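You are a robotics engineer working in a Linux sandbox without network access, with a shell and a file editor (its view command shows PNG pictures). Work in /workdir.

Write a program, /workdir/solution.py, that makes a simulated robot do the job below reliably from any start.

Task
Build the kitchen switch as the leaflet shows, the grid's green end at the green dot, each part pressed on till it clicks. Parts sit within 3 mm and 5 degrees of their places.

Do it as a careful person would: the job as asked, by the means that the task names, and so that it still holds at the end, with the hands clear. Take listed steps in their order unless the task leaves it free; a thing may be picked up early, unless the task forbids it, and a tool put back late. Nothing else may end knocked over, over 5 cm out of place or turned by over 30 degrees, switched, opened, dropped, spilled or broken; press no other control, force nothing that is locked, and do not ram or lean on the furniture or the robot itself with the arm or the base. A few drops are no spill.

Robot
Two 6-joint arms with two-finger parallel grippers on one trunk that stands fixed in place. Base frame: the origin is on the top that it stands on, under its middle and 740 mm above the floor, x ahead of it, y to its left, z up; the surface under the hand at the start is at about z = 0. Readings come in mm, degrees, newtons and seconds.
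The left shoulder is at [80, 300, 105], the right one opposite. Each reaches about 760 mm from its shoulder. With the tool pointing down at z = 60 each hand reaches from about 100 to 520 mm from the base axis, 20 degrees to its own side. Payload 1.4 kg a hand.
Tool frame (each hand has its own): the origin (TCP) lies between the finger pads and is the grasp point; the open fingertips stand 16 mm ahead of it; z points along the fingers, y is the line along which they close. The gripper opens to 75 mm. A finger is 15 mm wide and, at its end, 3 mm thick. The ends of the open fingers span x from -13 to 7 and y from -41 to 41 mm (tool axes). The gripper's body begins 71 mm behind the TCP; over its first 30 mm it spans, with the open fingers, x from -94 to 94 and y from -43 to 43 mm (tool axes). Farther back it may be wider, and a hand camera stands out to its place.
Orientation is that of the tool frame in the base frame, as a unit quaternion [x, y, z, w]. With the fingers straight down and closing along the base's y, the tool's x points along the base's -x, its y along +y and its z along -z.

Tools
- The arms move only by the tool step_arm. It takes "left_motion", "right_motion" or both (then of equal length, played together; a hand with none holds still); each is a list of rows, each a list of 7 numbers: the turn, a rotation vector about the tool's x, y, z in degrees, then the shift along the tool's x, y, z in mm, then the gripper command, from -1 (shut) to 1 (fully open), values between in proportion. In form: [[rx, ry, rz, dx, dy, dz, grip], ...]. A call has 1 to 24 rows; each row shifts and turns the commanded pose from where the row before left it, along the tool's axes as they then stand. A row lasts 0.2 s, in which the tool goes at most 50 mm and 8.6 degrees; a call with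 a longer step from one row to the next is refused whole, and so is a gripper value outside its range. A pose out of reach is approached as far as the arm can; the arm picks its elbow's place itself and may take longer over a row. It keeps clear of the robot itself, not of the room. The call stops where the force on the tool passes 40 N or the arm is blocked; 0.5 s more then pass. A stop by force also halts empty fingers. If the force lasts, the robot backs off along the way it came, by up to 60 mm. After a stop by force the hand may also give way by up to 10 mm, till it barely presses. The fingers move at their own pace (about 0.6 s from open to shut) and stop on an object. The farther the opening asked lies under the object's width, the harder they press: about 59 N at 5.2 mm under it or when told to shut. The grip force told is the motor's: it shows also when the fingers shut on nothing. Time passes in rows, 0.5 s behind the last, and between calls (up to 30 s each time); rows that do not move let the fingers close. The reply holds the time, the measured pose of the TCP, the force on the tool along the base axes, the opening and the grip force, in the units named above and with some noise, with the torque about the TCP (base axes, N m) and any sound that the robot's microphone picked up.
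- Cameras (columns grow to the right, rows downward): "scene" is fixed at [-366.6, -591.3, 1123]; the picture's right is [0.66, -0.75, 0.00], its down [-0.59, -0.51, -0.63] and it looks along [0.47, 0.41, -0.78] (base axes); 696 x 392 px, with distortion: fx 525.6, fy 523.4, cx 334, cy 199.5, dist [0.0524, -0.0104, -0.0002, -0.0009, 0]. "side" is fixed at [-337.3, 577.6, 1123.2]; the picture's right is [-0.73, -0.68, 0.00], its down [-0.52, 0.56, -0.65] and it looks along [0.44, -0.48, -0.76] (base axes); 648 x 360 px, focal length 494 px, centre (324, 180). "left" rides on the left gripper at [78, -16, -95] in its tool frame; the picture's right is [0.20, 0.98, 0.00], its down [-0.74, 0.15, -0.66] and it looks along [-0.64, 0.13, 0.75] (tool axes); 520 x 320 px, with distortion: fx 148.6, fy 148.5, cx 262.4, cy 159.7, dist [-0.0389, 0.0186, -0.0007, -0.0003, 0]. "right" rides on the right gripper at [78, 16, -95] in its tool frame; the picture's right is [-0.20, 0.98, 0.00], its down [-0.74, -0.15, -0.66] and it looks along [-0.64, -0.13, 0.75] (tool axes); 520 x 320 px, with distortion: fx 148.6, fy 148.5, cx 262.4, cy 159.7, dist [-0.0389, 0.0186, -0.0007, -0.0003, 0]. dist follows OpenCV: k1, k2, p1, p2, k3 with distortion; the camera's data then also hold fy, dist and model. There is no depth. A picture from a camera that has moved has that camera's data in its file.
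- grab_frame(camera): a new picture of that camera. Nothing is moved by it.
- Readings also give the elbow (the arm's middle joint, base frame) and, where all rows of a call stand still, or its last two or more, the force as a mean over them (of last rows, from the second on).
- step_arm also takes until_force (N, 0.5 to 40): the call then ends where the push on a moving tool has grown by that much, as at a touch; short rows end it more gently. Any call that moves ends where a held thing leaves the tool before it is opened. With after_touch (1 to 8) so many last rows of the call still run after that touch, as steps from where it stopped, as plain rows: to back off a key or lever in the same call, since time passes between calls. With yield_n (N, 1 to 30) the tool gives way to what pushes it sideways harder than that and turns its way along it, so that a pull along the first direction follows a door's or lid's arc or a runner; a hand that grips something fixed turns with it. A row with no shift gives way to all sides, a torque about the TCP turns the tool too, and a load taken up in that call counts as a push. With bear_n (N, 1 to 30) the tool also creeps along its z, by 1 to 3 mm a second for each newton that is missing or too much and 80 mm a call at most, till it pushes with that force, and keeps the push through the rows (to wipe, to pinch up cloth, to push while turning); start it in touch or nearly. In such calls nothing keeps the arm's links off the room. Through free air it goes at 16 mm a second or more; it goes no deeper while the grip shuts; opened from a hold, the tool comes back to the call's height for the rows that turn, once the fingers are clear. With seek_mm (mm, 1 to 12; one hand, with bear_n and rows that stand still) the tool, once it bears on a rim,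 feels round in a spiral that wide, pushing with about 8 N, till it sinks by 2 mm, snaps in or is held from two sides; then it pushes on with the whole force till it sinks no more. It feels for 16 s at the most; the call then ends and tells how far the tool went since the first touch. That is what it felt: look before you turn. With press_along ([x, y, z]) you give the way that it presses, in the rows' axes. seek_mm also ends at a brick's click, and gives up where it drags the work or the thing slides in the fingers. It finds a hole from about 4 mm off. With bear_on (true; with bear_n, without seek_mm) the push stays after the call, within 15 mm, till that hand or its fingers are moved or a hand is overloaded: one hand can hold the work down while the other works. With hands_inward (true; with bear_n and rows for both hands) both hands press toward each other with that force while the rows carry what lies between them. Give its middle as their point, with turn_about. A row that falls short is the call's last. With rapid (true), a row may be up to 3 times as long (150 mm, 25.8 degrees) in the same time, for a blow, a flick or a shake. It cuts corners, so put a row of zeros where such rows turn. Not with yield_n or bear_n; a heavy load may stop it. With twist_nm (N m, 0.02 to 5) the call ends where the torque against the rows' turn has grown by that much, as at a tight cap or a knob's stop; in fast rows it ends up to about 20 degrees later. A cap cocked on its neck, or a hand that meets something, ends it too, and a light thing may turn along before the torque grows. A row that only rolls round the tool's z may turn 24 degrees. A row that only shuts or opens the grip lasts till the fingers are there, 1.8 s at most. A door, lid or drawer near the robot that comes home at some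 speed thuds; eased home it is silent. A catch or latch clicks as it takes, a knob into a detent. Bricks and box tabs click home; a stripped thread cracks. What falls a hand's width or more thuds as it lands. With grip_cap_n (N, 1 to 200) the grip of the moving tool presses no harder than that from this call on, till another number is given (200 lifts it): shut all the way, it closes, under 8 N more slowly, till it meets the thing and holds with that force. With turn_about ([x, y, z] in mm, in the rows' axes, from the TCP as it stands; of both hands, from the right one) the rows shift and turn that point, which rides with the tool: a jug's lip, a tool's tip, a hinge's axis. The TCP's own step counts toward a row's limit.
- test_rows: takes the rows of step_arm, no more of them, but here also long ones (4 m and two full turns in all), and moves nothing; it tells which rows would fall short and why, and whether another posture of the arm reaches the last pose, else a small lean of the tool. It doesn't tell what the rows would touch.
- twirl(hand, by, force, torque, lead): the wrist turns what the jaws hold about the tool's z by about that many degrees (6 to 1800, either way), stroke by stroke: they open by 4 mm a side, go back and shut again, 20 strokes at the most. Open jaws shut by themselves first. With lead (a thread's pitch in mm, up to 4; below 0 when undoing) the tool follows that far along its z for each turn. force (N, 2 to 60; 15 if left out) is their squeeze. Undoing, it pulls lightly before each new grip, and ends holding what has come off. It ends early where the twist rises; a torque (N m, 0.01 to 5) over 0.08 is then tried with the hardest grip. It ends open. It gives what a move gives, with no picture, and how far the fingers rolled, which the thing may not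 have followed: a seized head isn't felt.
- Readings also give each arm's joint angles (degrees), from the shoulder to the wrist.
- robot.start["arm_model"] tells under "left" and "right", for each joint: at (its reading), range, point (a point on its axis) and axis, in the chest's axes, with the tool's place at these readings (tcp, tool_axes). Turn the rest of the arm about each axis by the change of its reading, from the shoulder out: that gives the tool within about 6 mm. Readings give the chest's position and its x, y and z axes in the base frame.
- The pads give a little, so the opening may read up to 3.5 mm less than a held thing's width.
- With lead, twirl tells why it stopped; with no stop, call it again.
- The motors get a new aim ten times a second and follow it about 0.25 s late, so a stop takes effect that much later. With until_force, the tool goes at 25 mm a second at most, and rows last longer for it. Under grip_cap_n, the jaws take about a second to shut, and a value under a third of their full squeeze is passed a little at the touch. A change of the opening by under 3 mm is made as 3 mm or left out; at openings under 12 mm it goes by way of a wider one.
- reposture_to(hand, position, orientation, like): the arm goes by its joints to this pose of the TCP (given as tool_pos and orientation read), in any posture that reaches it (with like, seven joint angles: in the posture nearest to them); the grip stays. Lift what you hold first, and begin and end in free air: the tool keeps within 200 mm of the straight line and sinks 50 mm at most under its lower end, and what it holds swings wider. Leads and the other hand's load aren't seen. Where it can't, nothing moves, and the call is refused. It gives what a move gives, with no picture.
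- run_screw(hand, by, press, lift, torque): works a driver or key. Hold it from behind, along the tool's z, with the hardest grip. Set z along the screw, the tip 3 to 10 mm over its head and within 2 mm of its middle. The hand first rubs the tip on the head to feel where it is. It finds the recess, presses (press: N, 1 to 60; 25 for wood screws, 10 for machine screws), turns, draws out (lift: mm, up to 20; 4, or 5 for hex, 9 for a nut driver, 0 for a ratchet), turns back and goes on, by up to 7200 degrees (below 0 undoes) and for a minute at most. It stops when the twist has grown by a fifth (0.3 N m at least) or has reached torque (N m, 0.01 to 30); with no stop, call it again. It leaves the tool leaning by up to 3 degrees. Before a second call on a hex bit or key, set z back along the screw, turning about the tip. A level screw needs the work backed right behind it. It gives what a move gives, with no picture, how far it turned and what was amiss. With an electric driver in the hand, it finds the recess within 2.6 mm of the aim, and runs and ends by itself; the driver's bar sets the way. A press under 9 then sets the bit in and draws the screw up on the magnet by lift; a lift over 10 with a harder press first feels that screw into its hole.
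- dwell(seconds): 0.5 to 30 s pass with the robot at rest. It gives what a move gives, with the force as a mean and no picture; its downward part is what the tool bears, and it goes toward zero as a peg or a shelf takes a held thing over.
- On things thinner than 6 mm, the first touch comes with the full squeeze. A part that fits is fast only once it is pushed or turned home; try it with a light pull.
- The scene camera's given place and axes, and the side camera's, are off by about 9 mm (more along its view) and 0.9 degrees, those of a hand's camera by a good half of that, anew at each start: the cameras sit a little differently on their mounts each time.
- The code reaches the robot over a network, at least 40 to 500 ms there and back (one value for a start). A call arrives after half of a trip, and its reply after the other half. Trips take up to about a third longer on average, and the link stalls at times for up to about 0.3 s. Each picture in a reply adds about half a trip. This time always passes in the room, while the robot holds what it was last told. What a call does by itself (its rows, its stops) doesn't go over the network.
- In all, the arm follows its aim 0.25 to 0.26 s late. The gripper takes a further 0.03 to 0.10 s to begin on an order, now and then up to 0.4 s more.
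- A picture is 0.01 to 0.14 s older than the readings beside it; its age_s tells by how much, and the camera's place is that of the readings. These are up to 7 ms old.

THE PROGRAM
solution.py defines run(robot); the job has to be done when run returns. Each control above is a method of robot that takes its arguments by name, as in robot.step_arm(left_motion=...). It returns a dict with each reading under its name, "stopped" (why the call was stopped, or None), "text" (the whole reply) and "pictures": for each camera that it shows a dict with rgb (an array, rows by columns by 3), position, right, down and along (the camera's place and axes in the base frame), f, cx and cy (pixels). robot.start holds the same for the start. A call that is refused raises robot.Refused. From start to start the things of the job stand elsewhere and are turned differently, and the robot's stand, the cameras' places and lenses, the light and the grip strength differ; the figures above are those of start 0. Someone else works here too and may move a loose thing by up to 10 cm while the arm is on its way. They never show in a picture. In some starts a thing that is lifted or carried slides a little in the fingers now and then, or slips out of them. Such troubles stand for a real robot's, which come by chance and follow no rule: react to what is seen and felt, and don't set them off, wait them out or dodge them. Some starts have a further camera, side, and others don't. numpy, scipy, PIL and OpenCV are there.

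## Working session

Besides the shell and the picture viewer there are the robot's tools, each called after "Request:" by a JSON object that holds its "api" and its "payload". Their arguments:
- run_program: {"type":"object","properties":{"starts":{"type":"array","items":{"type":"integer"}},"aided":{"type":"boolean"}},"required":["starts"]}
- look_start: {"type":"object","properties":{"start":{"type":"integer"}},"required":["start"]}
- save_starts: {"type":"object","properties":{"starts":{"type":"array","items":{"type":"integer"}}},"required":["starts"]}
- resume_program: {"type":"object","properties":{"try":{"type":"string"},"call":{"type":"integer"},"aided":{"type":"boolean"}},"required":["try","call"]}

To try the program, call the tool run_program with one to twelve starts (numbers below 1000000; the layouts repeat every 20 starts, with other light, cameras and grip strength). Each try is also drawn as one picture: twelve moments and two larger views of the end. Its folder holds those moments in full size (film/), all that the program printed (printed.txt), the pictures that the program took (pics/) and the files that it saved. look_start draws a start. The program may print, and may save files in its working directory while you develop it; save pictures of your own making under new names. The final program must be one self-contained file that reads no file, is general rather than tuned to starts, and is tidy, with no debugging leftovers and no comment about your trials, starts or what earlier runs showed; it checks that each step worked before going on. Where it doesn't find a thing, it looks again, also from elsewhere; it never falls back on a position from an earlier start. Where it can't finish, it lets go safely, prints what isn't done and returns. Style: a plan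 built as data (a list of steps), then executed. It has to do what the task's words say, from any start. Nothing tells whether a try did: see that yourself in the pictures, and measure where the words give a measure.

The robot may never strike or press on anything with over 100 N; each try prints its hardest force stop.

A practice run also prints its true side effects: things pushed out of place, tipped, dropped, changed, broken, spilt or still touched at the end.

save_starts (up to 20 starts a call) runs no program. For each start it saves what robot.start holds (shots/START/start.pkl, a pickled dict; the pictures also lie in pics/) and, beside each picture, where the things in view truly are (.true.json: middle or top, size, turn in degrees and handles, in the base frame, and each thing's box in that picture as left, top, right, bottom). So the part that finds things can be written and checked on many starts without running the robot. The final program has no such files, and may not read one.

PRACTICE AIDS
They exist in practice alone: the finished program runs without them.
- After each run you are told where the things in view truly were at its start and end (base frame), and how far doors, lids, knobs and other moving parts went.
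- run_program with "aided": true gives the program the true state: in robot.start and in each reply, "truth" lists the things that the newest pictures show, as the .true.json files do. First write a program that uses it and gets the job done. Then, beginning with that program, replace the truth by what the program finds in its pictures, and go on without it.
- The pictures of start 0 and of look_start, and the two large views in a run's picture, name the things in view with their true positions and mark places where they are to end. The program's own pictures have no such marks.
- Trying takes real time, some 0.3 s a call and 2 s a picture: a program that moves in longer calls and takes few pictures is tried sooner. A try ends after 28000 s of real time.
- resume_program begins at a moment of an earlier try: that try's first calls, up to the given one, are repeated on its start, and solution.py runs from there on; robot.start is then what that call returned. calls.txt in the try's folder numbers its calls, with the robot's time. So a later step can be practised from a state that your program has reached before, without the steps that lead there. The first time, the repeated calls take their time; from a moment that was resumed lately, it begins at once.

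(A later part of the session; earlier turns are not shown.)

```bash
cd /workdir; cat src/s1_geo.py src/s2_solid.py src/s3_models.py
```

```text
"""Builds the kitchen switch of the leaflet on its mounting block.

Each arm first calibrates itself on the block and on its own fingers. Things are found by
fitting solid models to the edges in the hand cameras' pictures. Every part is then carried
to its place in one or more planned grasps, set in by eye and pressed till it clicks.
Lengths are in mm, angles in degrees, poses are 4 x 4 matrices.
"""
import copy
import itertools
from collections import namedtuple
from functools import cached_property, lru_cache

import cv2
import numpy as np
from scipy.linalg import block_diag, eigh
from scipy.spatial import ConvexHull

# ------------------------------------------------------------------------------- geometry

UP = np.array([0.0, 0.0, 1.0])
DOWNWARD = np.diag([-1.0, 1.0, -1.0, 1.0])


def unit(v):
    return np.asarray(v, float) / np.linalg.norm(v)


def shift(x, y, z):
    pose = np.eye(4)
    pose[:3, 3] = x, y, z
    return pose


def turn(x, y, z):
    """The pose that turns by a rotation vector."""
    pose = np.eye(4)
    pose[:3, :3] = cv2.Rodrigues(np.radians([float(x), y, z]))[0]
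    return pose


def inv(pose):
    out = np.eye(4)
    out[:3, :3] = pose[:3, :3].T
    out[:3, 3] = -pose[:3, 3] @ pose[:3, :3]
    return out


def apply(pose, points):
    return np.asarray(points, float) @ pose[:3, :3].T + pose[:3, 3]


def twist(x, about=(0, 0, 0)):
    """The pose that shifts a point by x[:3] and turns about it by x[3:]."""
    pose = turn(*x[3:])
    pose[:3, 3] = x[:3] + np.asarray(about) - pose[:3, :3] @ about
    return pose


def untwist(pose, about=(0, 0, 0)):
    r = pose[:3, :3]
    sine = np.array([r[2, 1] - r[1, 2], r[0, 2] - r[2, 0], r[1, 0] - r[0, 1]]) / 2
    angle = np.arctan2(np.linalg.norm(sine), (np.trace(r) - 1) / 2)
    vector = sine / np.sinc(angle / np.pi) if angle < 3 else cv2.Rodrigues(r)[0].ravel()
    return np.concatenate([apply(pose, about) - about, np.degrees(vector)])


def apart(a, b, about=(0, 0, 0)):
    """Distance and angle between two poses."""
    x = untwist(inv(a) @ b, about)
    return np.linalg.norm(x[:3]), np.linalg.norm(x[3:])


def bearing(v):
    return np.degrees(np.arctan2(v[1], v[0]))


def angle_between(a, b):
    return np.degrees(np.arccos(np.clip(unit(a) @ unit(b), -1, 1)))


def spread(*sigmas):
    """The information matrix of independent errors."""
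    return np.diag(1 / np.square(np.array(sigmas, float)))


# ----------------------------------------------------------------------------- kinematics

SIDES = {"left": 1, "right": -1}
JOINT_LOW = np.array([-148.0, -88, 2, -88, 2, -118])
JOINT_HIGH = np.array([173.0, 118, 175, 88, 178, 118])
UPPER_ARM, FOREARM, WRIST = 264.0, (245.0, 0.0, 60.0), 74.0
HAND = shift(166.3, 0, -44) @ turn(0, 90, 0)
LINK_MASSES = ((0.0, (0, 0, 0)), (1.2, (0, 0, 132)), (1.0, (122, 0, 50)),
               (0.45, (60, 0, 50)), (0.4, (35, 0, 0)), (0.7, (86, 0, -6)))


def shoulder(side):
    return np.array([60.0, 300.0 * side, 105.0])


def joint_axes(side):
    return np.array([(0, 0, -side), (0, 1, 0), (0, 1, 0), (0, 1, 0), (0, 0, side), (-side, 0, 0)])


def links(side, q):
    """The frames of the six links."""
    origins = (shoulder(side), (20, 0, 0), (0, 0, UPPER_ARM), FOREARM, (WRIST, 0, 0), (0, 0, 0))
    frames = [np.eye(4)]
    for origin, axis, angle in zip(origins, joint_axes(side), q - np.array([0, 0, 90, 0, 90, 0])):
        step = turn(*axis * angle)
        step[:3, 3] = origin
        frames.append(frames[-1] @ step)
    return np.array(frames[1:])


def forward(side, q):
    return links(side, q)[-1] @ HAND


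def inverse(side, tool):
    """The joint angles for a tool pose; NaN where it is out of reach."""
    hand = tool @ inv(HAND)
    wrist = hand[:3, 3] - shoulder(side)
    swing = bearing(wrist)
    r = (turn(0, 0, -swing) @ hand)[:3, :3]
    pitch, yaw = np.arctan2(-r[2, 0], r[0, 0]), np.arcsin(np.clip(r[1, 0], -1, 1))
    out = np.hypot(*wrist[:2]) - 20 - WRIST * np.cos(pitch)
    up = wrist[2] + WRIST * np.sin(pitch)
    span = np.hypot(out, up)
    cosine = (UPPER_ARM ** 2 + span ** 2 - np.dot(FOREARM, FOREARM)) / (2 * UPPER_ARM * span)
    if abs(cosine) > 1:
        return np.full(6, np.nan)
    lift = np.arctan2(out, up) - np.arccos(cosine)
    fore = (np.arctan2(UPPER_ARM * np.cos(lift) - up, out - UPPER_ARM * np.sin(lift))
            + np.arctan2(FOREARM[2], FOREARM[0]))
    roll = np.arctan2(-r[1, 2], r[1, 1])
    return np.degrees([-side * np.radians(swing), lift, fore - lift + np.pi / 2, pitch - fore,
                       np.pi / 2 + side * yaw, -side * roll])


def joint_room(q):
    """How far the nearest joint is from its limit."""
    return np.nan_to_num(np.minimum(q - JOINT_LOW, JOINT_HIGH - q).min(), nan=-99)


def world_axes(side, frames):
    return np.einsum("nij,nj->ni", frames[:, :3, :3], joint_axes(side))


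def gravity_torques(side, q):
    frames = links(side, q)
    masses = np.array([mass for mass, _ in LINK_MASSES])
    centres = np.array([apply(frame, at) for frame, (_, at) in zip(frames, LINK_MASSES)])
    levers = [masses[j:] @ (centres[j:] - frames[j, :3, 3]) for j in range(6)]
    return (world_axes(side, frames) * np.cross(levers, -0.00981 * UP)).sum(1)
from s1_geo import *  # DEV


# --------------------------------------------------------------------------- solid models

class Solid:
    """A convex piece of one colour."""

    def __init__(self, paint, points):
        points = np.asarray(points, float)
        hull = ConvexHull(points)
        _, first = np.unique(hull.equations.round(4) + 0.0, axis=0, return_index=True)
        self.paint, self.planes, self.corners = paint, hull.equations[first], points[hull.vertices]

    def placed(self, pose):
        return Solid(self.paint, apply(pose, self.corners))

    def edges(self):
        """Both ends of each edge and the normals of the faces that meet in it."""
        on = np.abs(self.corners @ self.planes[:, :3].T + self.planes[:, 3]) < 1e-3
        for i, j in zip(*np.nonzero(np.triu(on.astype(int) @ on.T >= 2, 1))):
            first, second = self.planes[on[i] & on[j]][:2, :3]
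            yield self.corners[i], self.corners[j], first, second


def loft(paint, *levels, at=(0, 0)):
    """A piece with a rectangle (length, width, height) at each level."""
    return Solid(paint, [(at[0] + a * x / 2, at[1] + b * y / 2, z)
                         for x, y, z in levels for a in (-1, 1) for b in (-1, 1)])


def box(paint, x, y, low, high, at=(0, 0)):
    return loft(paint, (x, y, low), (x, y, high), at=at)


def drum(paint, *levels, at=(0, 0), sides=20):
    """A round piece with a (diameter, height) at each level."""
    angles = np.arange(sides) * 2 * np.pi / sides
    return Solid(paint, [(at[0] + d / 2 * np.cos(a), at[1] + d / 2 * np.sin(a), z)
                         for d, z in levels for a in angles])


def ring(paint, outer, inner, low, high):
    """Four walls round a rectangular opening."""
    (x, y), (u, v) = outer, inner
    return ([box(paint, x, (y - v) / 2, low, high, (0, k * (y + v) / 4)) for k in (-1, 1)]
            + [box(paint, (x - u) / 2, v, low, high, (k * (x + u) / 4, 0)) for k in (-1, 1)])


class Shape:
    """A thing made of convex pieces, alike in `folds` turns about z; its edges are sampled every `step` mm."""

    def __init__(self, solids, step, folds=1):
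        self.solids, self.step = solids, step
        self.symmetries = [turn(0, 0, 360 * i / folds) for i in range(folds)]
        self.paints = np.array([solid.paint for solid in solids])
        self.planes = np.vstack([solid.planes for solid in solids]).astype(np.float32)
        self.first = np.cumsum([0] + [len(solid.planes) for solid in solids[:-1]])
        self.corners = np.vstack([solid.corners for solid in solids])
        self.size = np.ptp(self.corners, axis=0)
        self.middle = self.corners.min(0) + self.size / 2
        self.radius = np.linalg.norm(self.corners - self.middle, axis=1).max()

    @cached_property
    def hull(self):
        return Shape([Solid("", self.corners)], self.step)

    def heights(self, points):
        return np.asarray(points, np.float32) @ self.planes[:, :3].T + self.planes[:, 3]

    def gaps(self, points):
        """The distance of each point from each piece (never too large; below zero inside)."""
        return np.maximum.reduceat(self.heights(points), self.first, axis=-1)

    def crossings(self, start, end):
        """How far along each line it enters each piece; infinite where it doesn't."""
        a, b = self.heights(start) + 0.04, self.heights(end) + 0.04
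        t = a / np.where(np.abs(a - b) < 1e-6, 1e-6, a - b)
        enter = np.maximum.reduceat(np.where(a > 0, np.where(b > 0, 2, t), 0), self.first, axis=-1)
        leave = np.minimum.reduceat(np.where(b > 0, t, 1), self.first, axis=-1)
        return np.where(enter < leave, enter, np.inf)

    def hides(self, points, eye):
        return np.isfinite(self.crossings(points, eye)).any(-1)

    @cached_property
    def lines(self):
        """Points on the edges: place, direction, both normals, roundness and weight."""
        rows = []
        for solid in self.solids:
            for a, b, first, second in solid.edges():
                length = np.linalg.norm(b - a)
                count = max(1, round(length / self.step))
                rows += [[*(a + (b - a) * t), *(b - a) / length, *first, *second, length / count]
                         for t in (np.arange(count) + 0.5) / count if length > 0.5]
        *vectors, length = np.split(np.array(rows), [3, 6, 9, 12], axis=1)
        place, along, first, second = vectors
        angles = np.radians(np.arange(7, 360, 15))[:, None, None]
        gaps = self.gaps(place + 0.3 * (first * np.cos(angles) + np.cross(along, first) * np.sin(angles)))
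        around = np.where(gaps.min(-1) < 1e-4, self.paints[gaps.argmin(-1)], "").T
        filled = (around != "").mean(1)
        two_tone = np.array([len(set(paints) - {""}) > 1 for paints in around])
        rounded = (first * second).sum(1) > 0.93
        _, once = np.unique((place * 2 + 0.137).round(), axis=0, return_index=True)
        keep = (filled < 1) & (two_tone | rounded | (filled != 0.5)) & np.isin(np.arange(len(place)), once)
        weight = length[:, 0] * np.where(two_tone | (filled <= 0.5), 1, 0.4)
        return [column[keep] for column in (place, along, first, second, rounded, weight)]

    def outline(self, eye):
        """Place, direction and weight of the edge points that can be seen from the eye."""
        place, along, first, second, rounded, weight = self.lines
        sight = eye - place
        seen = ~rounded | ((sight * first).sum(1) * (sight * second).sum(1) < 0)
        seen[seen] = ~self.hides(place[seen], eye)
        return place[seen], along[seen], weight[seen]

    def patches(self, eye):
        """Spots of the surface that the eye sees, and their paints."""
        across = np.linalg.svd([eye - self.middle])[2][1:]
        steps = np.arange(-self.radius, self.radius, 1.5 * self.step)
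        rays = 2 * (self.middle + np.stack(np.meshgrid(steps, steps), axis=-1).reshape(-1, 2) @ across - eye)
        reach = self.crossings(eye, eye + rays)
        hit = np.isfinite(reach.min(1))
        return eye + rays[hit] * reach.min(1)[hit, None], self.paints[reach[hit].argmin(1)]

    def mismatch(self, a, b):
        """How far the corners lie apart between two poses, symmetry aside."""
        corners = apply(inv(a) @ b, self.corners)
        return min(np.linalg.norm(apply(pose, self.corners) - corners, axis=1).max() for pose in self.symmetries)
from s2_solid import *  # DEV


BOARD_TOP, BLOCK_TOP = 9.0, 45.0

BLOCK = Shape(ring("beige", (230, 140), (117.6, 45.6), 32, BLOCK_TOP) + ring("wood", (230, 140), (117.6, 45.6), 0, 32)
              + ring("grey", (117.6, 45.6), (111.6, 39.6), 0, BLOCK_TOP) + [box("grey", 111.6, 39.6, 0, 9)]
              + [drum("green", (15.6, BLOCK_TOP), (15.6, BLOCK_TOP + 0.1), at=(-92, 0))], 3)
MODULE_BOARD = Shape([box("wood", 200, 220, 1, BOARD_TOP)]
                     + [wall.placed(shift(55, 50, 0)) for wall in ring("wood", (32, 40), (10.6, 18.4), BOARD_TOP, 25)], 3)
FRAME_BOARD = Shape([box("wood", 200, 220, 1, BOARD_TOP)]
                    + [box("wood", 8, 60, BOARD_TOP, 17, (k * 55.4, 45)) for k in (-1, 1)], 3)
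LEAFLET = Shape([Solid("white", [(x, y + thick, z) for x in (-210, 210) for y, z in ((0, 0), (143, 264)) for thick in (0, 3)])], 6)


def module(paint, top):
    """A module, its origin under its flange."""
    return Shape([loft("dark", (16.8, 23.8, -23.85), (21.1, 28.1, -18.9), (21.1, 28.1, 0)), box(paint, 22.8, 37.5, 0, 2.3)] + top, 1.5, 2)


HEAD, HEAD_TOP, PITCH = (22.8, 29.7), 13.3, 24.5
WINDOWS = (3 * PITCH + 21.6, 28.5)
DIMMER = module("white", [box("white", *HEAD, 2.3, HEAD_TOP), drum("metal", (5.8, HEAD_TOP), (5.8, 21.2), (2.6, 24), sides=18)])
BLACK_SWITCH, RED_SWITCH = (module(paint, [box(paint, *HEAD, 2.3, HEAD_TOP), box(paint, 15.8, 23.8, HEAD_TOP, 15.8)])
                            for paint in ("dark", "red"))
FUSE_MODULE = module("blue", ring("blue", HEAD, (10.2, 18.4), 2.3, HEAD_TOP))
CARRIER = Shape([box("yellow", 14.4, 23.7, 0, 8.2), loft("yellow", (5.8, 14.3, -14.8), (9.7, 18.2, -11.8), (9.7, 18.2, 0))], 1.2, 2)
KNOB = Shape([drum("white", (21.1, 0), (21.1, 15.6), sides=24)], 1.5, 24)
GRID = Shape(ring("grey", (127, 48.1), WINDOWS, 0, 8) + ring("grey", (111, 39), WINDOWS, -5, 0)
             + [box("grey", PITCH - 21.6, WINDOWS[1], -3.5, 8, (k * PITCH, 0)) for k in (-1, 0, 1)]
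             + [box("green", 12.8, 40, 8, 8.1, (-57, 0))], 2.5)
COVER = Shape(ring("white", (146.2, 58.4), (97.5, 30.7), 11.6, 13.6) + ring("white", (146.2, 58.4), (140, 52), 0, 11.6), 2.5, 2)

# The hand, in the tool's frame. A finger's levels: z, far x, inner y and outer y beyond half the opening.
FINGER = np.array([(15.5, -1, -0.85, 3.1), (6.8, -11.4, -0.25, 4.1), (-11.2, -29.6, 0.95, 7.5),
                   (-53.3, -68, 3.8, 25.4), (-75, -94, 5.3, 25.4)])
FINGER_FRONT = 5.8
FINGER_BACK = np.array([(16, -5), (6.8, -12), (-11.2, -30), (-41, -58), (-53, -94)])
MOUNTS = {1: shift(78, -16, -94.5) @ turn(-34.35, -28, 74.7), -1: shift(78, 16, -94.5) @ turn(-29.5, -36.3, 96.85)}
FULL_OPENING = 75.0


def finger_back(z):
    """The far x up to which a finger may touch things."""
    return np.interp(-z, -FINGER_BACK[:, 0], FINGER_BACK[:, 1])


def finger_solids(opening, levels, grown=0.0):
    return [Solid("dark", [(x, k * (opening / 2 + y), z + grown) for z, back, inner, outer in pair
                           for x in (back - grown, FINGER_FRONT + grown) for y in (inner - grown, outer + grown)])
            for k in (-1, 1) for pair in zip(levels, levels[1:])]


@lru_cache(maxsize=8)
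def finger_outline(opening):
    """The fingers with only those edges that their own camera sees well."""
    shape = Shape(finger_solids(opening, FINGER[:-1]), 2)
    place, along = shape.lines[:2]
    keep = ((place[:, 0] > -5) | (place[:, 2] > -36)) & ((np.abs(along[:, 2]) > 0.3) | (place[:, 2] > 12))
    shape.lines = [column[keep] for column in shape.lines]
    return shape


@lru_cache(maxsize=64)
def hand_blind(opening, grown):
    """What of the hand blocks its camera's sight."""
    return Shape(finger_solids(opening, FINGER, grown) + [box("dark", 104, 150, -200, -68, (-42, 0))], 9)


@lru_cache(maxsize=256)
def hand_balls(side, opening):
    """Balls (x, y, z, radius) that cover the hand, with more to spare far from its tip."""
    balls = []
    for z in (16, 13, 10, 6.5, 3, -1, -5, -10, -16, -23, -31, -41, -53, -65, -75):
        inner, outer = (np.interp(-z, -FINGER[:, 0], FINGER[:, i]) for i in (2, 3))
        count = 2 + int((FINGER_FRONT - finger_back(z)) / (6 - min(z, 0) / 5))
        balls += [(x, k * (opening / 2 + y), z, 0) for x in np.linspace(finger_back(z), FINGER_FRONT + 0.5, count)
                  for y in (max(inner, 0), outer) for k in (-1, 1)]
    balls += [(x, y, z, 4) for x in (-90, -74, -58) for y in np.linspace(-40, 40, 7) for z in (-57, -70)]
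    balls += [(x, y, -86, 16) for x in np.linspace(-78, -2, 5) for y in np.linspace(-32, 32, 4)]
    balls += [(-44, 0, z, 36) for z in (-115, -140, -165)]
    camera = MOUNTS[side][:3, 3]
    balls += [(*camera, 19)] + [(*camera + (np.array([-15, 0, -125]) - camera) * t, 9) for t in (0.3, 0.45, 0.6, 0.8)]
    balls = np.array(balls)
    balls[:, 3] += 0.025 * np.linalg.norm(balls[:, :3] - (0, 0, 10), axis=1)
    return balls
```

```bash
cd /workdir; cat src/s6_arm.py src/s7_room.py
```

```text
from s5_search import *  # DEV


# ----------------------------------------------------------------------------------- arms

# An arm's errors: joint offsets, flex per N m, play, the camera's seat and the arm's stand.
OFFSETS, FLEX, PLAY, SEAT, STAND = (slice(6 * i, 6 * i + 6) for i in range(5))
USUAL_ERRORS = np.concatenate([[0, 0.25, -0.65, 0, 0, 0], [0, 0.055, 0.12, 0.36, 0.9, 0], [-0.07, -0.03, -0.02, -0.02, -0.02, -0.01],
                               np.zeros(6), [0, 0, 0, 0, -0.9, 0]])
ERROR_SIZES = np.concatenate([[1.8, 0.7, 0.7, 2.2, 2.2, 2.5], [0.01, 0.04, 0.1, 0.2, 0.25, 0.2], np.full(6, 0.04),
                              [4.5, 4, 5.5, 0.5, 0.5, 0.5], [1.5, 2, 1.5, 0.5, 0.5, 0.1]])
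USUAL_FRICTION = np.array([0.55, 1.05, 1.0, 0.85, 0.9, 0.8])
USUAL_LOADS = np.array([0, 8.5, 5.3, 0.4, 0, 0])
STIFFNESS = np.array([1.4, 1.4, 1.4, 0.175, 0.175, 0.175])
LANDING_SCATTER = 0.14
SHOULDER = np.eye(6)[1]
PARKED = np.array([-20.0, 0, 82, 82, 90, 0])


LAND = []  # DEV
def note(*a): print(*a, file=open("notes.txt", "a"))  # DEV
class Trouble(Exception):
    """A step went wrong in a way that a new attempt may mend."""


class NoWay(Trouble):
    """There is no clear way to a posture."""


def rotation_of(quaternion):
    axis, w = np.array(quaternion[:3]), quaternion[3]
    return turn(*unit(axis) * 2 * np.degrees(np.arctan2(np.linalg.norm(axis), w)))


def quaternion_of(pose):
    vector = np.radians(untwist(pose)[3:])
    half = np.linalg.norm(vector) / 2
    return [*map(float, unit(vector) * np.sin(half)), float(np.cos(half))]


def turn_slopes(axes, pivots, point):
    """Shift of a point and turn for one degree about each axis."""
    return np.hstack([np.radians(np.cross(axes, point - pivots)), axes]).T


def twist_slopes(frame, pivot, point):
    """The same for a twist along a frame's axes."""
    axes = frame[:3, :3].T
    return np.hstack([np.pad(axes.T, ((0, 3), (0, 0))), turn_slopes(axes, pivot, point)])


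def jacobian(side, q, point):
    frames = links(side, q)
    return turn_slopes(world_axes(side, frames), frames[:, :3, 3], point)


class Posture:
    """What the motors read, and which way each joint turned last."""

    def __init__(self, side, joints, ways):
        self.side, self.joints, self.ways = side, joints, ways
        self.torques = gravity_torques(side, joints)

    def true_joints(self, errors):
        return self.joints + errors[OFFSETS] + errors[FLEX] * self.torques + errors[PLAY] * self.ways

    def tool(self, errors):
        return twist(errors[STAND], shoulder(self.side)) @ forward(self.side, self.true_joints(errors))


def camera_seat(side, errors):
    return twist(errors[SEAT], MOUNTS[side][:3, 3]) @ MOUNTS[side]


class HandView(View):
    """A hand camera's picture, placed by its arm's calibration."""

    def __init__(self, picture, arm):
        super().__init__(picture, None)
        self.arm, self.posture, self.opening = arm, arm.posture, arm.opening
        self.place()

    def place(self):
        self.seat = camera_seat(self.arm.side, self.arm.errors)
        self.tool = self.posture.tool(self.arm.errors)
        self.pose = self.tool @ self.seat
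        self.wood = self.wood if self.arm.wood is None else self.arm.wood
        self.blinds = [(hand_blind(round(self.opening), 1.5), inv(self.seat))]

    def slopes(self, point):
        """How each of the arm's errors twists the camera about a point."""
        side = self.arm.side
        joints = jacobian(side, self.posture.true_joints(self.arm.errors), point)
        return np.hstack([joints, joints * self.posture.torques, joints * self.posture.ways,
                          twist_slopes(self.tool, self.pose[:3, 3], point), twist_slopes(np.eye(4), shoulder(side), point)])


class Drag:
    """Learns how far each joint trails its aim, by the way it turns and the load that it bears."""

    def __init__(self, side):
        self.side = side
        self.weights = np.outer(USUAL_FRICTION, (0, 1, 0, 0))
        self.doubt = np.tile(np.diag(np.square([0.3, 0.2, 0.2, 0.15])), (6, 1, 1))

    def features(self, joints, ways):
        loads = (gravity_torques(self.side, joints) - USUAL_LOADS) / (1, 3, 1.5, 0.7, 0.5, 1)
        return np.column_stack([np.ones(6), ways * np.ones(6), loads, ways * loads])

    def leads(self, joints, ways):
        """The leads that turn the joints; with no way, those at which they are as loath to turn either way."""
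        return (self.weights * self.features(joints, ways)).sum(1)

    def learn(self, joints, ways, misses, distance):
        self.doubt[:, 0, 0] += 0.002 + 0.0006 * min(distance, 40)
        for j, row in enumerate(self.features(joints, ways)):
            if ways[j]:
                gain = self.doubt[j] @ row / (row @ self.doubt[j] @ row + LANDING_SCATTER ** 2)
                self.weights[j] += gain * np.clip(misses[j], -0.7, 0.7)
                self.doubt[j] -= np.outer(gain, row @ self.doubt[j])


class Arm:
    """One arm: its readings, its calibration and joint moves that allow for friction."""

    def __init__(self, robot, name):
        self.robot, self.name, self.side = robot, name, SIDES[name]
        self.errors = USUAL_ERRORS.copy()
        self.drag = Drag(self.side)
        self.posture, self.wood, self.clicks = None, None, 0
        self.held, self.grasp, self.held_width, self.loose_opening = None, None, 0.0, FULL_OPENING
        self.read(robot.start)
        self.aim, self.asked_opening = self.joints, FULL_OPENING

    def read(self, reply):
        reading = {key: np.array(reply[f"{self.name}_{key}"])
                   for key in ("joint angles", "tool_pos", "orientation", "opening", "force")}
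        joints = np.delete(reading["joint angles"], 2)
        tool = forward(self.side, joints)
        miss = np.concatenate([reading["tool_pos"] - tool[:3, 3],
                               untwist(rotation_of(reading["orientation"]) @ inv(tool))[3:]])
        slopes, trust = jacobian(self.side, joints, tool[:3, 3]), spread(0.1, 0.1, 0.1, 0.07, 0.07, 0.07)
        joints = joints + np.linalg.solve(slopes.T @ trust @ slopes + spread(*[0.05] * 6), slopes.T @ trust @ miss)
        ways = np.zeros(6) if self.posture is None else np.clip(self.posture.ways + (joints - self.joints) / 0.15, -1, 1)
        self.posture, self.joints = Posture(self.side, joints, ways), joints
        self.opening, self.force = float(reading["opening"]), reading["force"]
        self.listen(reply)

    def listen(self, reply):
        sounds = [line for line in reply["text"].splitlines() if line.startswith("heard")]
        self.clicks += any("snap" in line or "click" in line for line in sounds)
        for line in reply.get("text", "").splitlines():  # DEV
            if not line.startswith(("t:", "left_", "right_", "chest", "left joints", "right joints", "camera", "picture", "taken", "stops so")): note("   >>", line[:200])  # DEV

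    @property
    def tool(self):
        return self.posture.tool(self.errors)

    @property
    def parked(self):
        return np.abs(self.joints - PARKED).max() < 3

    def tool_at(self, joints):
        return Posture(self.side, joints, np.zeros(6)).tool(self.errors)

    def joints_for(self, tool):
        """The readings at which the tool truly has this pose."""
        true = inverse(self.side, inv(twist(self.errors[STAND], shoulder(self.side))) @ tool)
        if np.isnan(true).any():
            return true
        joints = true - self.errors[OFFSETS]
        return joints - self.errors[FLEX] * gravity_torques(self.side, joints)

    def look(self):
        reply = self.robot.grab_frame(camera=self.name)
        self.listen(reply)
        return HandView(reply["pictures"][self.name], self)

    def resync(self):
        """Sets the commanded pose to where the arm is."""
        tool = forward(self.side, self.joints)
        self.aim = self.joints
        try:
            self.read(self.robot.reposture_to(hand=self.name, position=tool[:3, 3].tolist(), orientation=quaternion_of(tool),
                                              like=np.insert(self.joints, 2, 0).tolist()))
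        except self.robot.Refused:
            pass

    def send(self, aims, **options):
        """Plays joint aims as rows; returns the last reply."""
        grip, steps = 2 * self.asked_opening / FULL_OPENING - 1, []
        for before, aim in zip([self.aim, *aims], aims):
            distance, angle = apart(forward(self.side, before), forward(self.side, aim))
            steps += list(np.linspace(before, aim, int(max(distance / 44, angle / 7.5)) + 2)[1:])
        for first in range(0, len(steps), 24):
            rows = []
            for aim in steps[first:first + 24]:
                step = untwist(inv(forward(self.side, self.aim)) @ forward(self.side, aim))
                rows.append([*step[3:].tolist(), *step[:3].tolist(), float(grip)])
                self.aim = aim
            reply = self.robot.step_arm(**{self.name + "_motion": rows}, **options)
            self.read(reply)
            if reply["stopped"] or "out of reach" in reply["text"]:
                self.resync()
            self.feel_load()
            if reply["stopped"]:
                break
            if "out of reach" in reply["text"]:
                raise NoWay(f"the {self.name} arm fell short of its path")
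        return reply

    def feel_load(self):
        if self.held and self.opening < self.held_width - 6:
            part, self.held = self.held, None
            part.pose = self.tool @ self.grasp
            part.lose()
            raise Trouble(f"the {part.name} slipped out of the fingers")

    def timed(self, path, speed):
        """Rows along a joint path that start and end gently; speed in mm a row."""
        tools = [forward(self.side, q) for q in path]
        steps = [max(distance, 5.5 * angle) for distance, angle in map(apart, tools, tools[1:])]
        along = np.concatenate([[0], np.cumsum(steps)])
        count = int(along[-1] / speed) + 3
        pace = np.minimum(np.minimum(np.arange(count), np.arange(count)[::-1]) + 0.6, 2.2)
        marks = np.cumsum(pace) / pace.sum() * along[-1]
        return np.column_stack([np.interp(marks, along, column) for column in np.transpose(path)])

    def aimed(self, joints, ways=0):
        return joints + self.drag.leads(joints, ways)

    def follow(self, path, speed=30.0, free=True):
        """Moves through joint readings, each joint aimed ahead by its friction; then relaxes."""
        start = self.joints
        rows = self.timed([start, *path], speed)
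        ways, aims, stuck_at, turned_at = np.zeros(6), [], start, start
        for i, row in enumerate(rows):
            ahead = rows[min(i + 1, len(rows) - 1)] - stuck_at
            turning = (np.abs(ahead) > 0.1) & (np.sign(ahead) != ways)
            ways, turned_at = np.where(turning, np.sign(ahead), ways), np.where(turning, stuck_at, turned_at)
            stuck_at = np.where(ways * (row - stuck_at) > 0, row, stuck_at)
            aims.append(self.aimed(row, ways))
        reply = self.send(aims + [aims[-1]] * 2 + [self.aimed(rows[-1])] * 2)
        if free and not reply["stopped"]:
            LAND.append(("follow", self.side, rows[-1], ways * (np.abs(rows[-1] - turned_at) > 0.8), rows[-1] - self.joints, aims[-1] - self.joints))  # DEV
            self.drag.learn(rows[-1], ways * (np.abs(rows[-1] - turned_at) > 0.8), rows[-1] - self.joints, np.abs(rows[-1] - start).max())
        return reply

    def raised(self, joints, height):
        """The posture from which the shoulder alone lowers the tool by that height."""
        rate = jacobian(self.side, joints, forward(self.side, joints)[:3, 3])[2, 1]
        return joints + SHOULDER * height / min(rate, -1.5)

    def lift(self, height):
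        return self.follow([self.raised(self.joints, height)], 14, free=False)

    def nudge(self, step, ways):
        """Turns some joints by a little: as they stick and jump, they are backed off and come up anew."""
        target = self.joints + step
        back = self.aimed(target - 1.3 * ways, -ways)
        run = [self.aimed(target - left * ways, ways) for left in (0.9, 0.35, 0, 0, 0)]
        self.send([back, back, *run, self.aimed(target)])
        LAND.append(("nudge", self.side, target, ways, target - self.joints, run[-1] - self.joints))  # DEV
        self.drag.learn(target, ways, target - self.joints, 0)

    def line_up(self, goal, points, tolerance):
        """Nudges joints till the shoulder alone would bring some points of the hand to their goal.

        Returns the posture that the shoulder has to complete.
        """
        spots = apply(self.tool_at(goal), points)
        slopes = np.vstack([jacobian(self.side, goal + self.errors[OFFSETS], spot)[:3] for spot in spots]) / np.sqrt(len(spots))
        sinking = slopes[2::3].sum(0) / slopes[2::3, 1].sum()
        slopes = slopes - np.outer(slopes[:, 1], sinking)
        groups = [list(group) for count in range(1, 6) for group in itertools.combinations((0, 2, 3, 4, 5), count)]
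        for count in range(12):
            miss = slopes @ (self.joints - goal)
            if np.linalg.norm(miss) < tolerance * (1 + count / 12):
                break
            options = []
            for group in groups:
                step = np.zeros(6)
                step[group] = -np.linalg.lstsq(slopes[:, group], miss, rcond=None)[0]
                scatter = np.linalg.norm(slopes[:, group]) * LANDING_SCATTER
                options.append((np.linalg.norm(miss + slopes @ step) ** 2 + 0.4 * scatter ** 2, step))
            step = min(options, key=lambda option: option[0])[1]
            self.nudge(step, np.where(np.abs(step) > 0.7, np.sign(step), (step != 0) * np.where(sinking < -0.05, -1, 1)))
        note("   land", count, "%.2f" % np.linalg.norm(miss))  # DEV
        return self.joints + SHOULDER * (goal[1] - self.joints[1] - sinking @ ((self.joints - goal) * (1 - SHOULDER)))

    def lower(self, joints):
        """Turns only the shoulder to its angle in a posture; the aim stays ahead."""
        path = self.timed([self.joints, self.joints + SHOULDER * (joints - self.joints)], 10)
        return self.send([self.aimed(row, SHOULDER) for row in (*path, path[-1], path[-1])])

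    def descend(self, joints, tolerance):
        """Lowers the hand by the shoulder to within some mm of a posture, unless it meets something."""
        self.lower(joints)
        per_mm = (joints - self.raised(joints, 1))[1]
        for _ in range(4):
            step = SHOULDER * (joints - self.joints)
            if not tolerance * per_mm < abs(step[1]) < max(1.2, 6 * per_mm):
                break
            self.nudge(step, SHOULDER)
        was, aim = self.joints, self.aim  # DEV
        self.relax()
        note("   descend", was - joints, "lead", aim - was, "relax", self.joints - was, "%.2f" % per_mm)  # DEV

    def relax(self):
        rest = self.aimed(self.joints)
        if np.abs(self.aim - rest).max() > 0.5:
            self.send([(self.aim + rest) / 2, rest, rest])

    def bear(self, base, point, force):
        """Aims each joint beyond a posture by what it takes to push a point down with a force."""
        torques = -force * np.degrees(jacobian(self.side, base + self.errors[OFFSETS], point)[2]) / 1000
        aim = self.aimed(base, SHOULDER) + torques / STIFFNESS
        return self.send([*np.linspace(self.aim, aim, 4)[1:], aim])

    def set_opening(self, opening, **options):
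        self.asked_opening = opening
        return self.send([self.aim], **options)

    def balls(self, joints, opening):
        """Balls that cover the hand and those that cover the arm up to it, in the room."""
        tool = self.tool_at(joints)
        hand = hand_balls(self.side, round(opening))
        frames = links(self.side, joints + self.errors[OFFSETS])
        wrist = [(*apply(frames[3], (x, 0, z)), 42) for x, z in ((0, 0), (WRIST, 0), (WRIST, 50))]
        forearm = [(*apply(frames[2], (x, 0, 55)), 38) for x in range(0, 220, 40)]
        upper = [(*apply(frames[1], (0, 0, z)), 45) for z in range(0, 280, 38)]
        return np.column_stack([apply(tool, hand[:, :3]), hand[:, 3]]), np.array(wrist + forearm), np.array(upper)
from s6_arm import *  # DEV


# ------------------------------------------------------------------------ room and routes

class Thing:
    """Something on the table: its shape and, while known, its pose."""

    def __init__(self, name, shape, pose=None):
        self.name, self.shape, self.pose, self.last_seen = name, shape, pose, None

    @property
    def middle(self):
        return apply(self.pose, self.shape.middle)

    def lose(self):
        self.last_seen, self.pose = self.middle, None


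ROBOT_FEET = Shape([drum("dark", (110, 0), (110, 900), sides=8)]
                   + [piece for y in (-300, 300) for piece in (drum("dark", (110, 0), (110, 150), at=(60, y), sides=8),
                                                               box("dark", 110, 230, 0, 25, (60, y)))], 50)
# Till the room has been seen, the hands keep above the work and out of the table's far side.
UNSEEN = Shape([box("dark", 2000, 2000, 0, 60), Solid("dark", [(x + 0.4 * z, y, z) for x in (425, 900)
                                                              for y in (-900, 900) for z in (0, 300)])], 50)
ROOMY = 40.0


def gap_to(balls, shape, pose):
    """The least distance of some balls from a shape, told up to ROOMY."""
    near = np.linalg.norm(balls[:, :3] - apply(pose, shape.middle), axis=1) - balls[:, 3] < shape.radius + ROOMY
    gaps = shape.gaps(apply(inv(pose), balls[near, :3])).min(-1) - balls[near, 3]
    return gaps.min(initial=ROOMY)


def gap_between(some, others):
    distances = np.linalg.norm(some[:, None, :3] - others[:, :3], axis=2)
    return (distances - some[:, 3:] - others[:, 3]).min()


class Room:
    """What the arms have to keep clear of."""

    def __init__(self, arms):
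        self.arms, self.things, self.unseen = arms, [], True

    @property
    def clicks(self):
        return sum(arm.clicks for arm in self.arms)

    def obstacles(self, but=()):
        held = [arm.held for arm in self.arms]
        known = [(thing.shape, thing.pose) for thing in self.things
                 if thing.pose is not None and thing not in but and thing not in held]
        return known + [(UNSEEN, np.eye(4))] * self.unseen

    def gauge(self, arm, opening=None, obstacles=None, load=None):
        """A function that tells how clear a posture is with the other arm parked; the load is (shape, pose in the hand)."""
        opening = arm.opening if opening is None else opening
        obstacles = self.obstacles() if obstacles is None else obstacles
        other, = (each for each in self.arms if each is not arm)
        hand, *limbs = other.balls(PARKED, other.opening)
        other_balls = np.vstack([hand[::7] + (0, 0, 0, 15), hand[-8:], *limbs])
        cargo = np.zeros((0, 3)) if load is None else apply(load[1], load[0].lines[0][::3])

        def clearance(joints):
            if joint_room(joints) < 2:
                return -99.0
            hand, forearm, upper = arm.balls(joints, opening)
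            coarse = np.vstack([hand[::15], hand[-28:], forearm[:3]])
            own = min(gap_between(coarse, upper), gap_between(np.vstack([coarse, forearm]), other_balls) - 10,
                      gap_to(coarse, ROBOT_FEET, np.eye(4)))
            balls = np.vstack([hand, forearm, np.pad(apply(arm.tool_at(joints), cargo), ((0, 0), (0, 1)))])
            return min(own - 5, (balls[:, 2] - balls[:, 3]).min(), *(gap_to(balls, *thing) for thing in obstacles))

        return clearance

    def route(self, arm, goal, margin):
        """A joint path to the goal, arched as little as will keep the margin."""
        clearance = self.gauge(arm, load=arm.held and (arm.held.shape, arm.grasp))
        start = arm.joints
        t = np.linspace(0, 1, int(np.abs(goal - start).max() / 3) + 14)[:, None]
        from_end = np.minimum(t, 1 - t)
        ends = np.where(t < 0.5, clearance(start), clearance(goal))
        needed = np.minimum(margin, ends - 1 + margin * from_end / 0.2)[:, 0]
        best = (-np.inf, None)
        for lift, stretch in sorted(itertools.product((0, 4, 9, 16, 26, 38, 52), (0, 8, 18, 32, -10, -22)), key=np.linalg.norm):
            wait = 0.15 if lift or stretch else 0.0
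            path = start + (goal - start) * np.clip((t - wait) / (1 - 2 * wait), 0, 1)
            path = path - np.sin(np.minimum(from_end / 0.25, 1) * np.pi / 2) * (0, lift, stretch, 0, 0, 0)
            spare = np.inf
            for joints, need in zip(path, needed):
                spare = min(spare, clearance(joints) - need)
                if spare < best[0]:
                    break
            if spare >= 0:
                return path
            best = max(best, (spare, path), key=lambda pair: pair[0])
        if best[0] < -0.6 * margin:
            raise NoWay(f"the {arm.name} arm has no clear way")
        return best[1]

    def travel(self, arm, goal, margin=12.0):
        reply = arm.follow(self.route(arm, goal, margin))
        if reply["stopped"]:
            raise Trouble(f"the {arm.name} arm was stopped on its way: {reply['stopped']}")

    def back_off(self, arm):
        """Lifts a hand that is close to something."""
        if not arm.parked and self.gauge(arm, load=arm.held and (arm.held.shape, arm.grasp))(arm.joints) < 10:
            arm.lift(40)

    def park(self, arm):
        if not arm.parked:
            self.travel(arm, PARKED)

    def make_room_for(self, arm):
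        for other in self.arms:
            if other is not arm:
                self.park(other)

    def tour(self, arm, postures):
        """Views from those of some postures to which there is a way."""
        views = []
        for joints in postures:
            try:
                self.travel(arm, joints, 15)
            except NoWay:
                continue
            views.append(arm.look())
        return views

    def viewpoints(self, arm, target, distances, count, lean, scatter=0.0, margin=15.0):
        """Unlike postures from which the hand's camera sees a point or what lies round it, in a handy order."""
        random, clearance = np.random.default_rng(len(self.things) + int(abs(arm.joints).sum())), self.gauge(arm)
        swing, found = bearing(target - shoulder(arm.side)), []
        for _ in range(150 * count):
            yaw, pitch, roll = random.uniform(-1, 1, 3) * (115, lean, lean)
            tool = turn(0, 0, swing + yaw) @ turn(0, pitch, 0) @ turn(roll, 0, 0) @ DOWNWARD
            sight = unit((random.uniform(-0.45, -0.25), random.uniform(-0.2, 0.2), 1)) * random.uniform(*distances)
            spot = target + random.uniform(-1, 1, 3) * (scatter, scatter, 0)
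            tool[:3, 3] = spot - tool[:3, :3] @ (MOUNTS[arm.side][:3, 3] + sight)
            joints = arm.joints_for(tool)
            if joint_room(joints) > 4 and clearance(joints) >= margin:
                found.append(joints)
            if len(found) == 8 * count:
                break
        weights = np.array([1.5, 1.5, 1.5, 1, 1.5, 0.6])
        chosen = found[:1]
        while found and len(chosen) < count:
            chosen.append(max(found, key=lambda q: np.linalg.norm((q - chosen) * weights, axis=1).min()))
        ordered = [arm.joints]
        while chosen:
            ordered.append(chosen.pop(int(np.linalg.norm((chosen - ordered[-1]) * weights, axis=1).argmin())))
        return ordered[1:]
```

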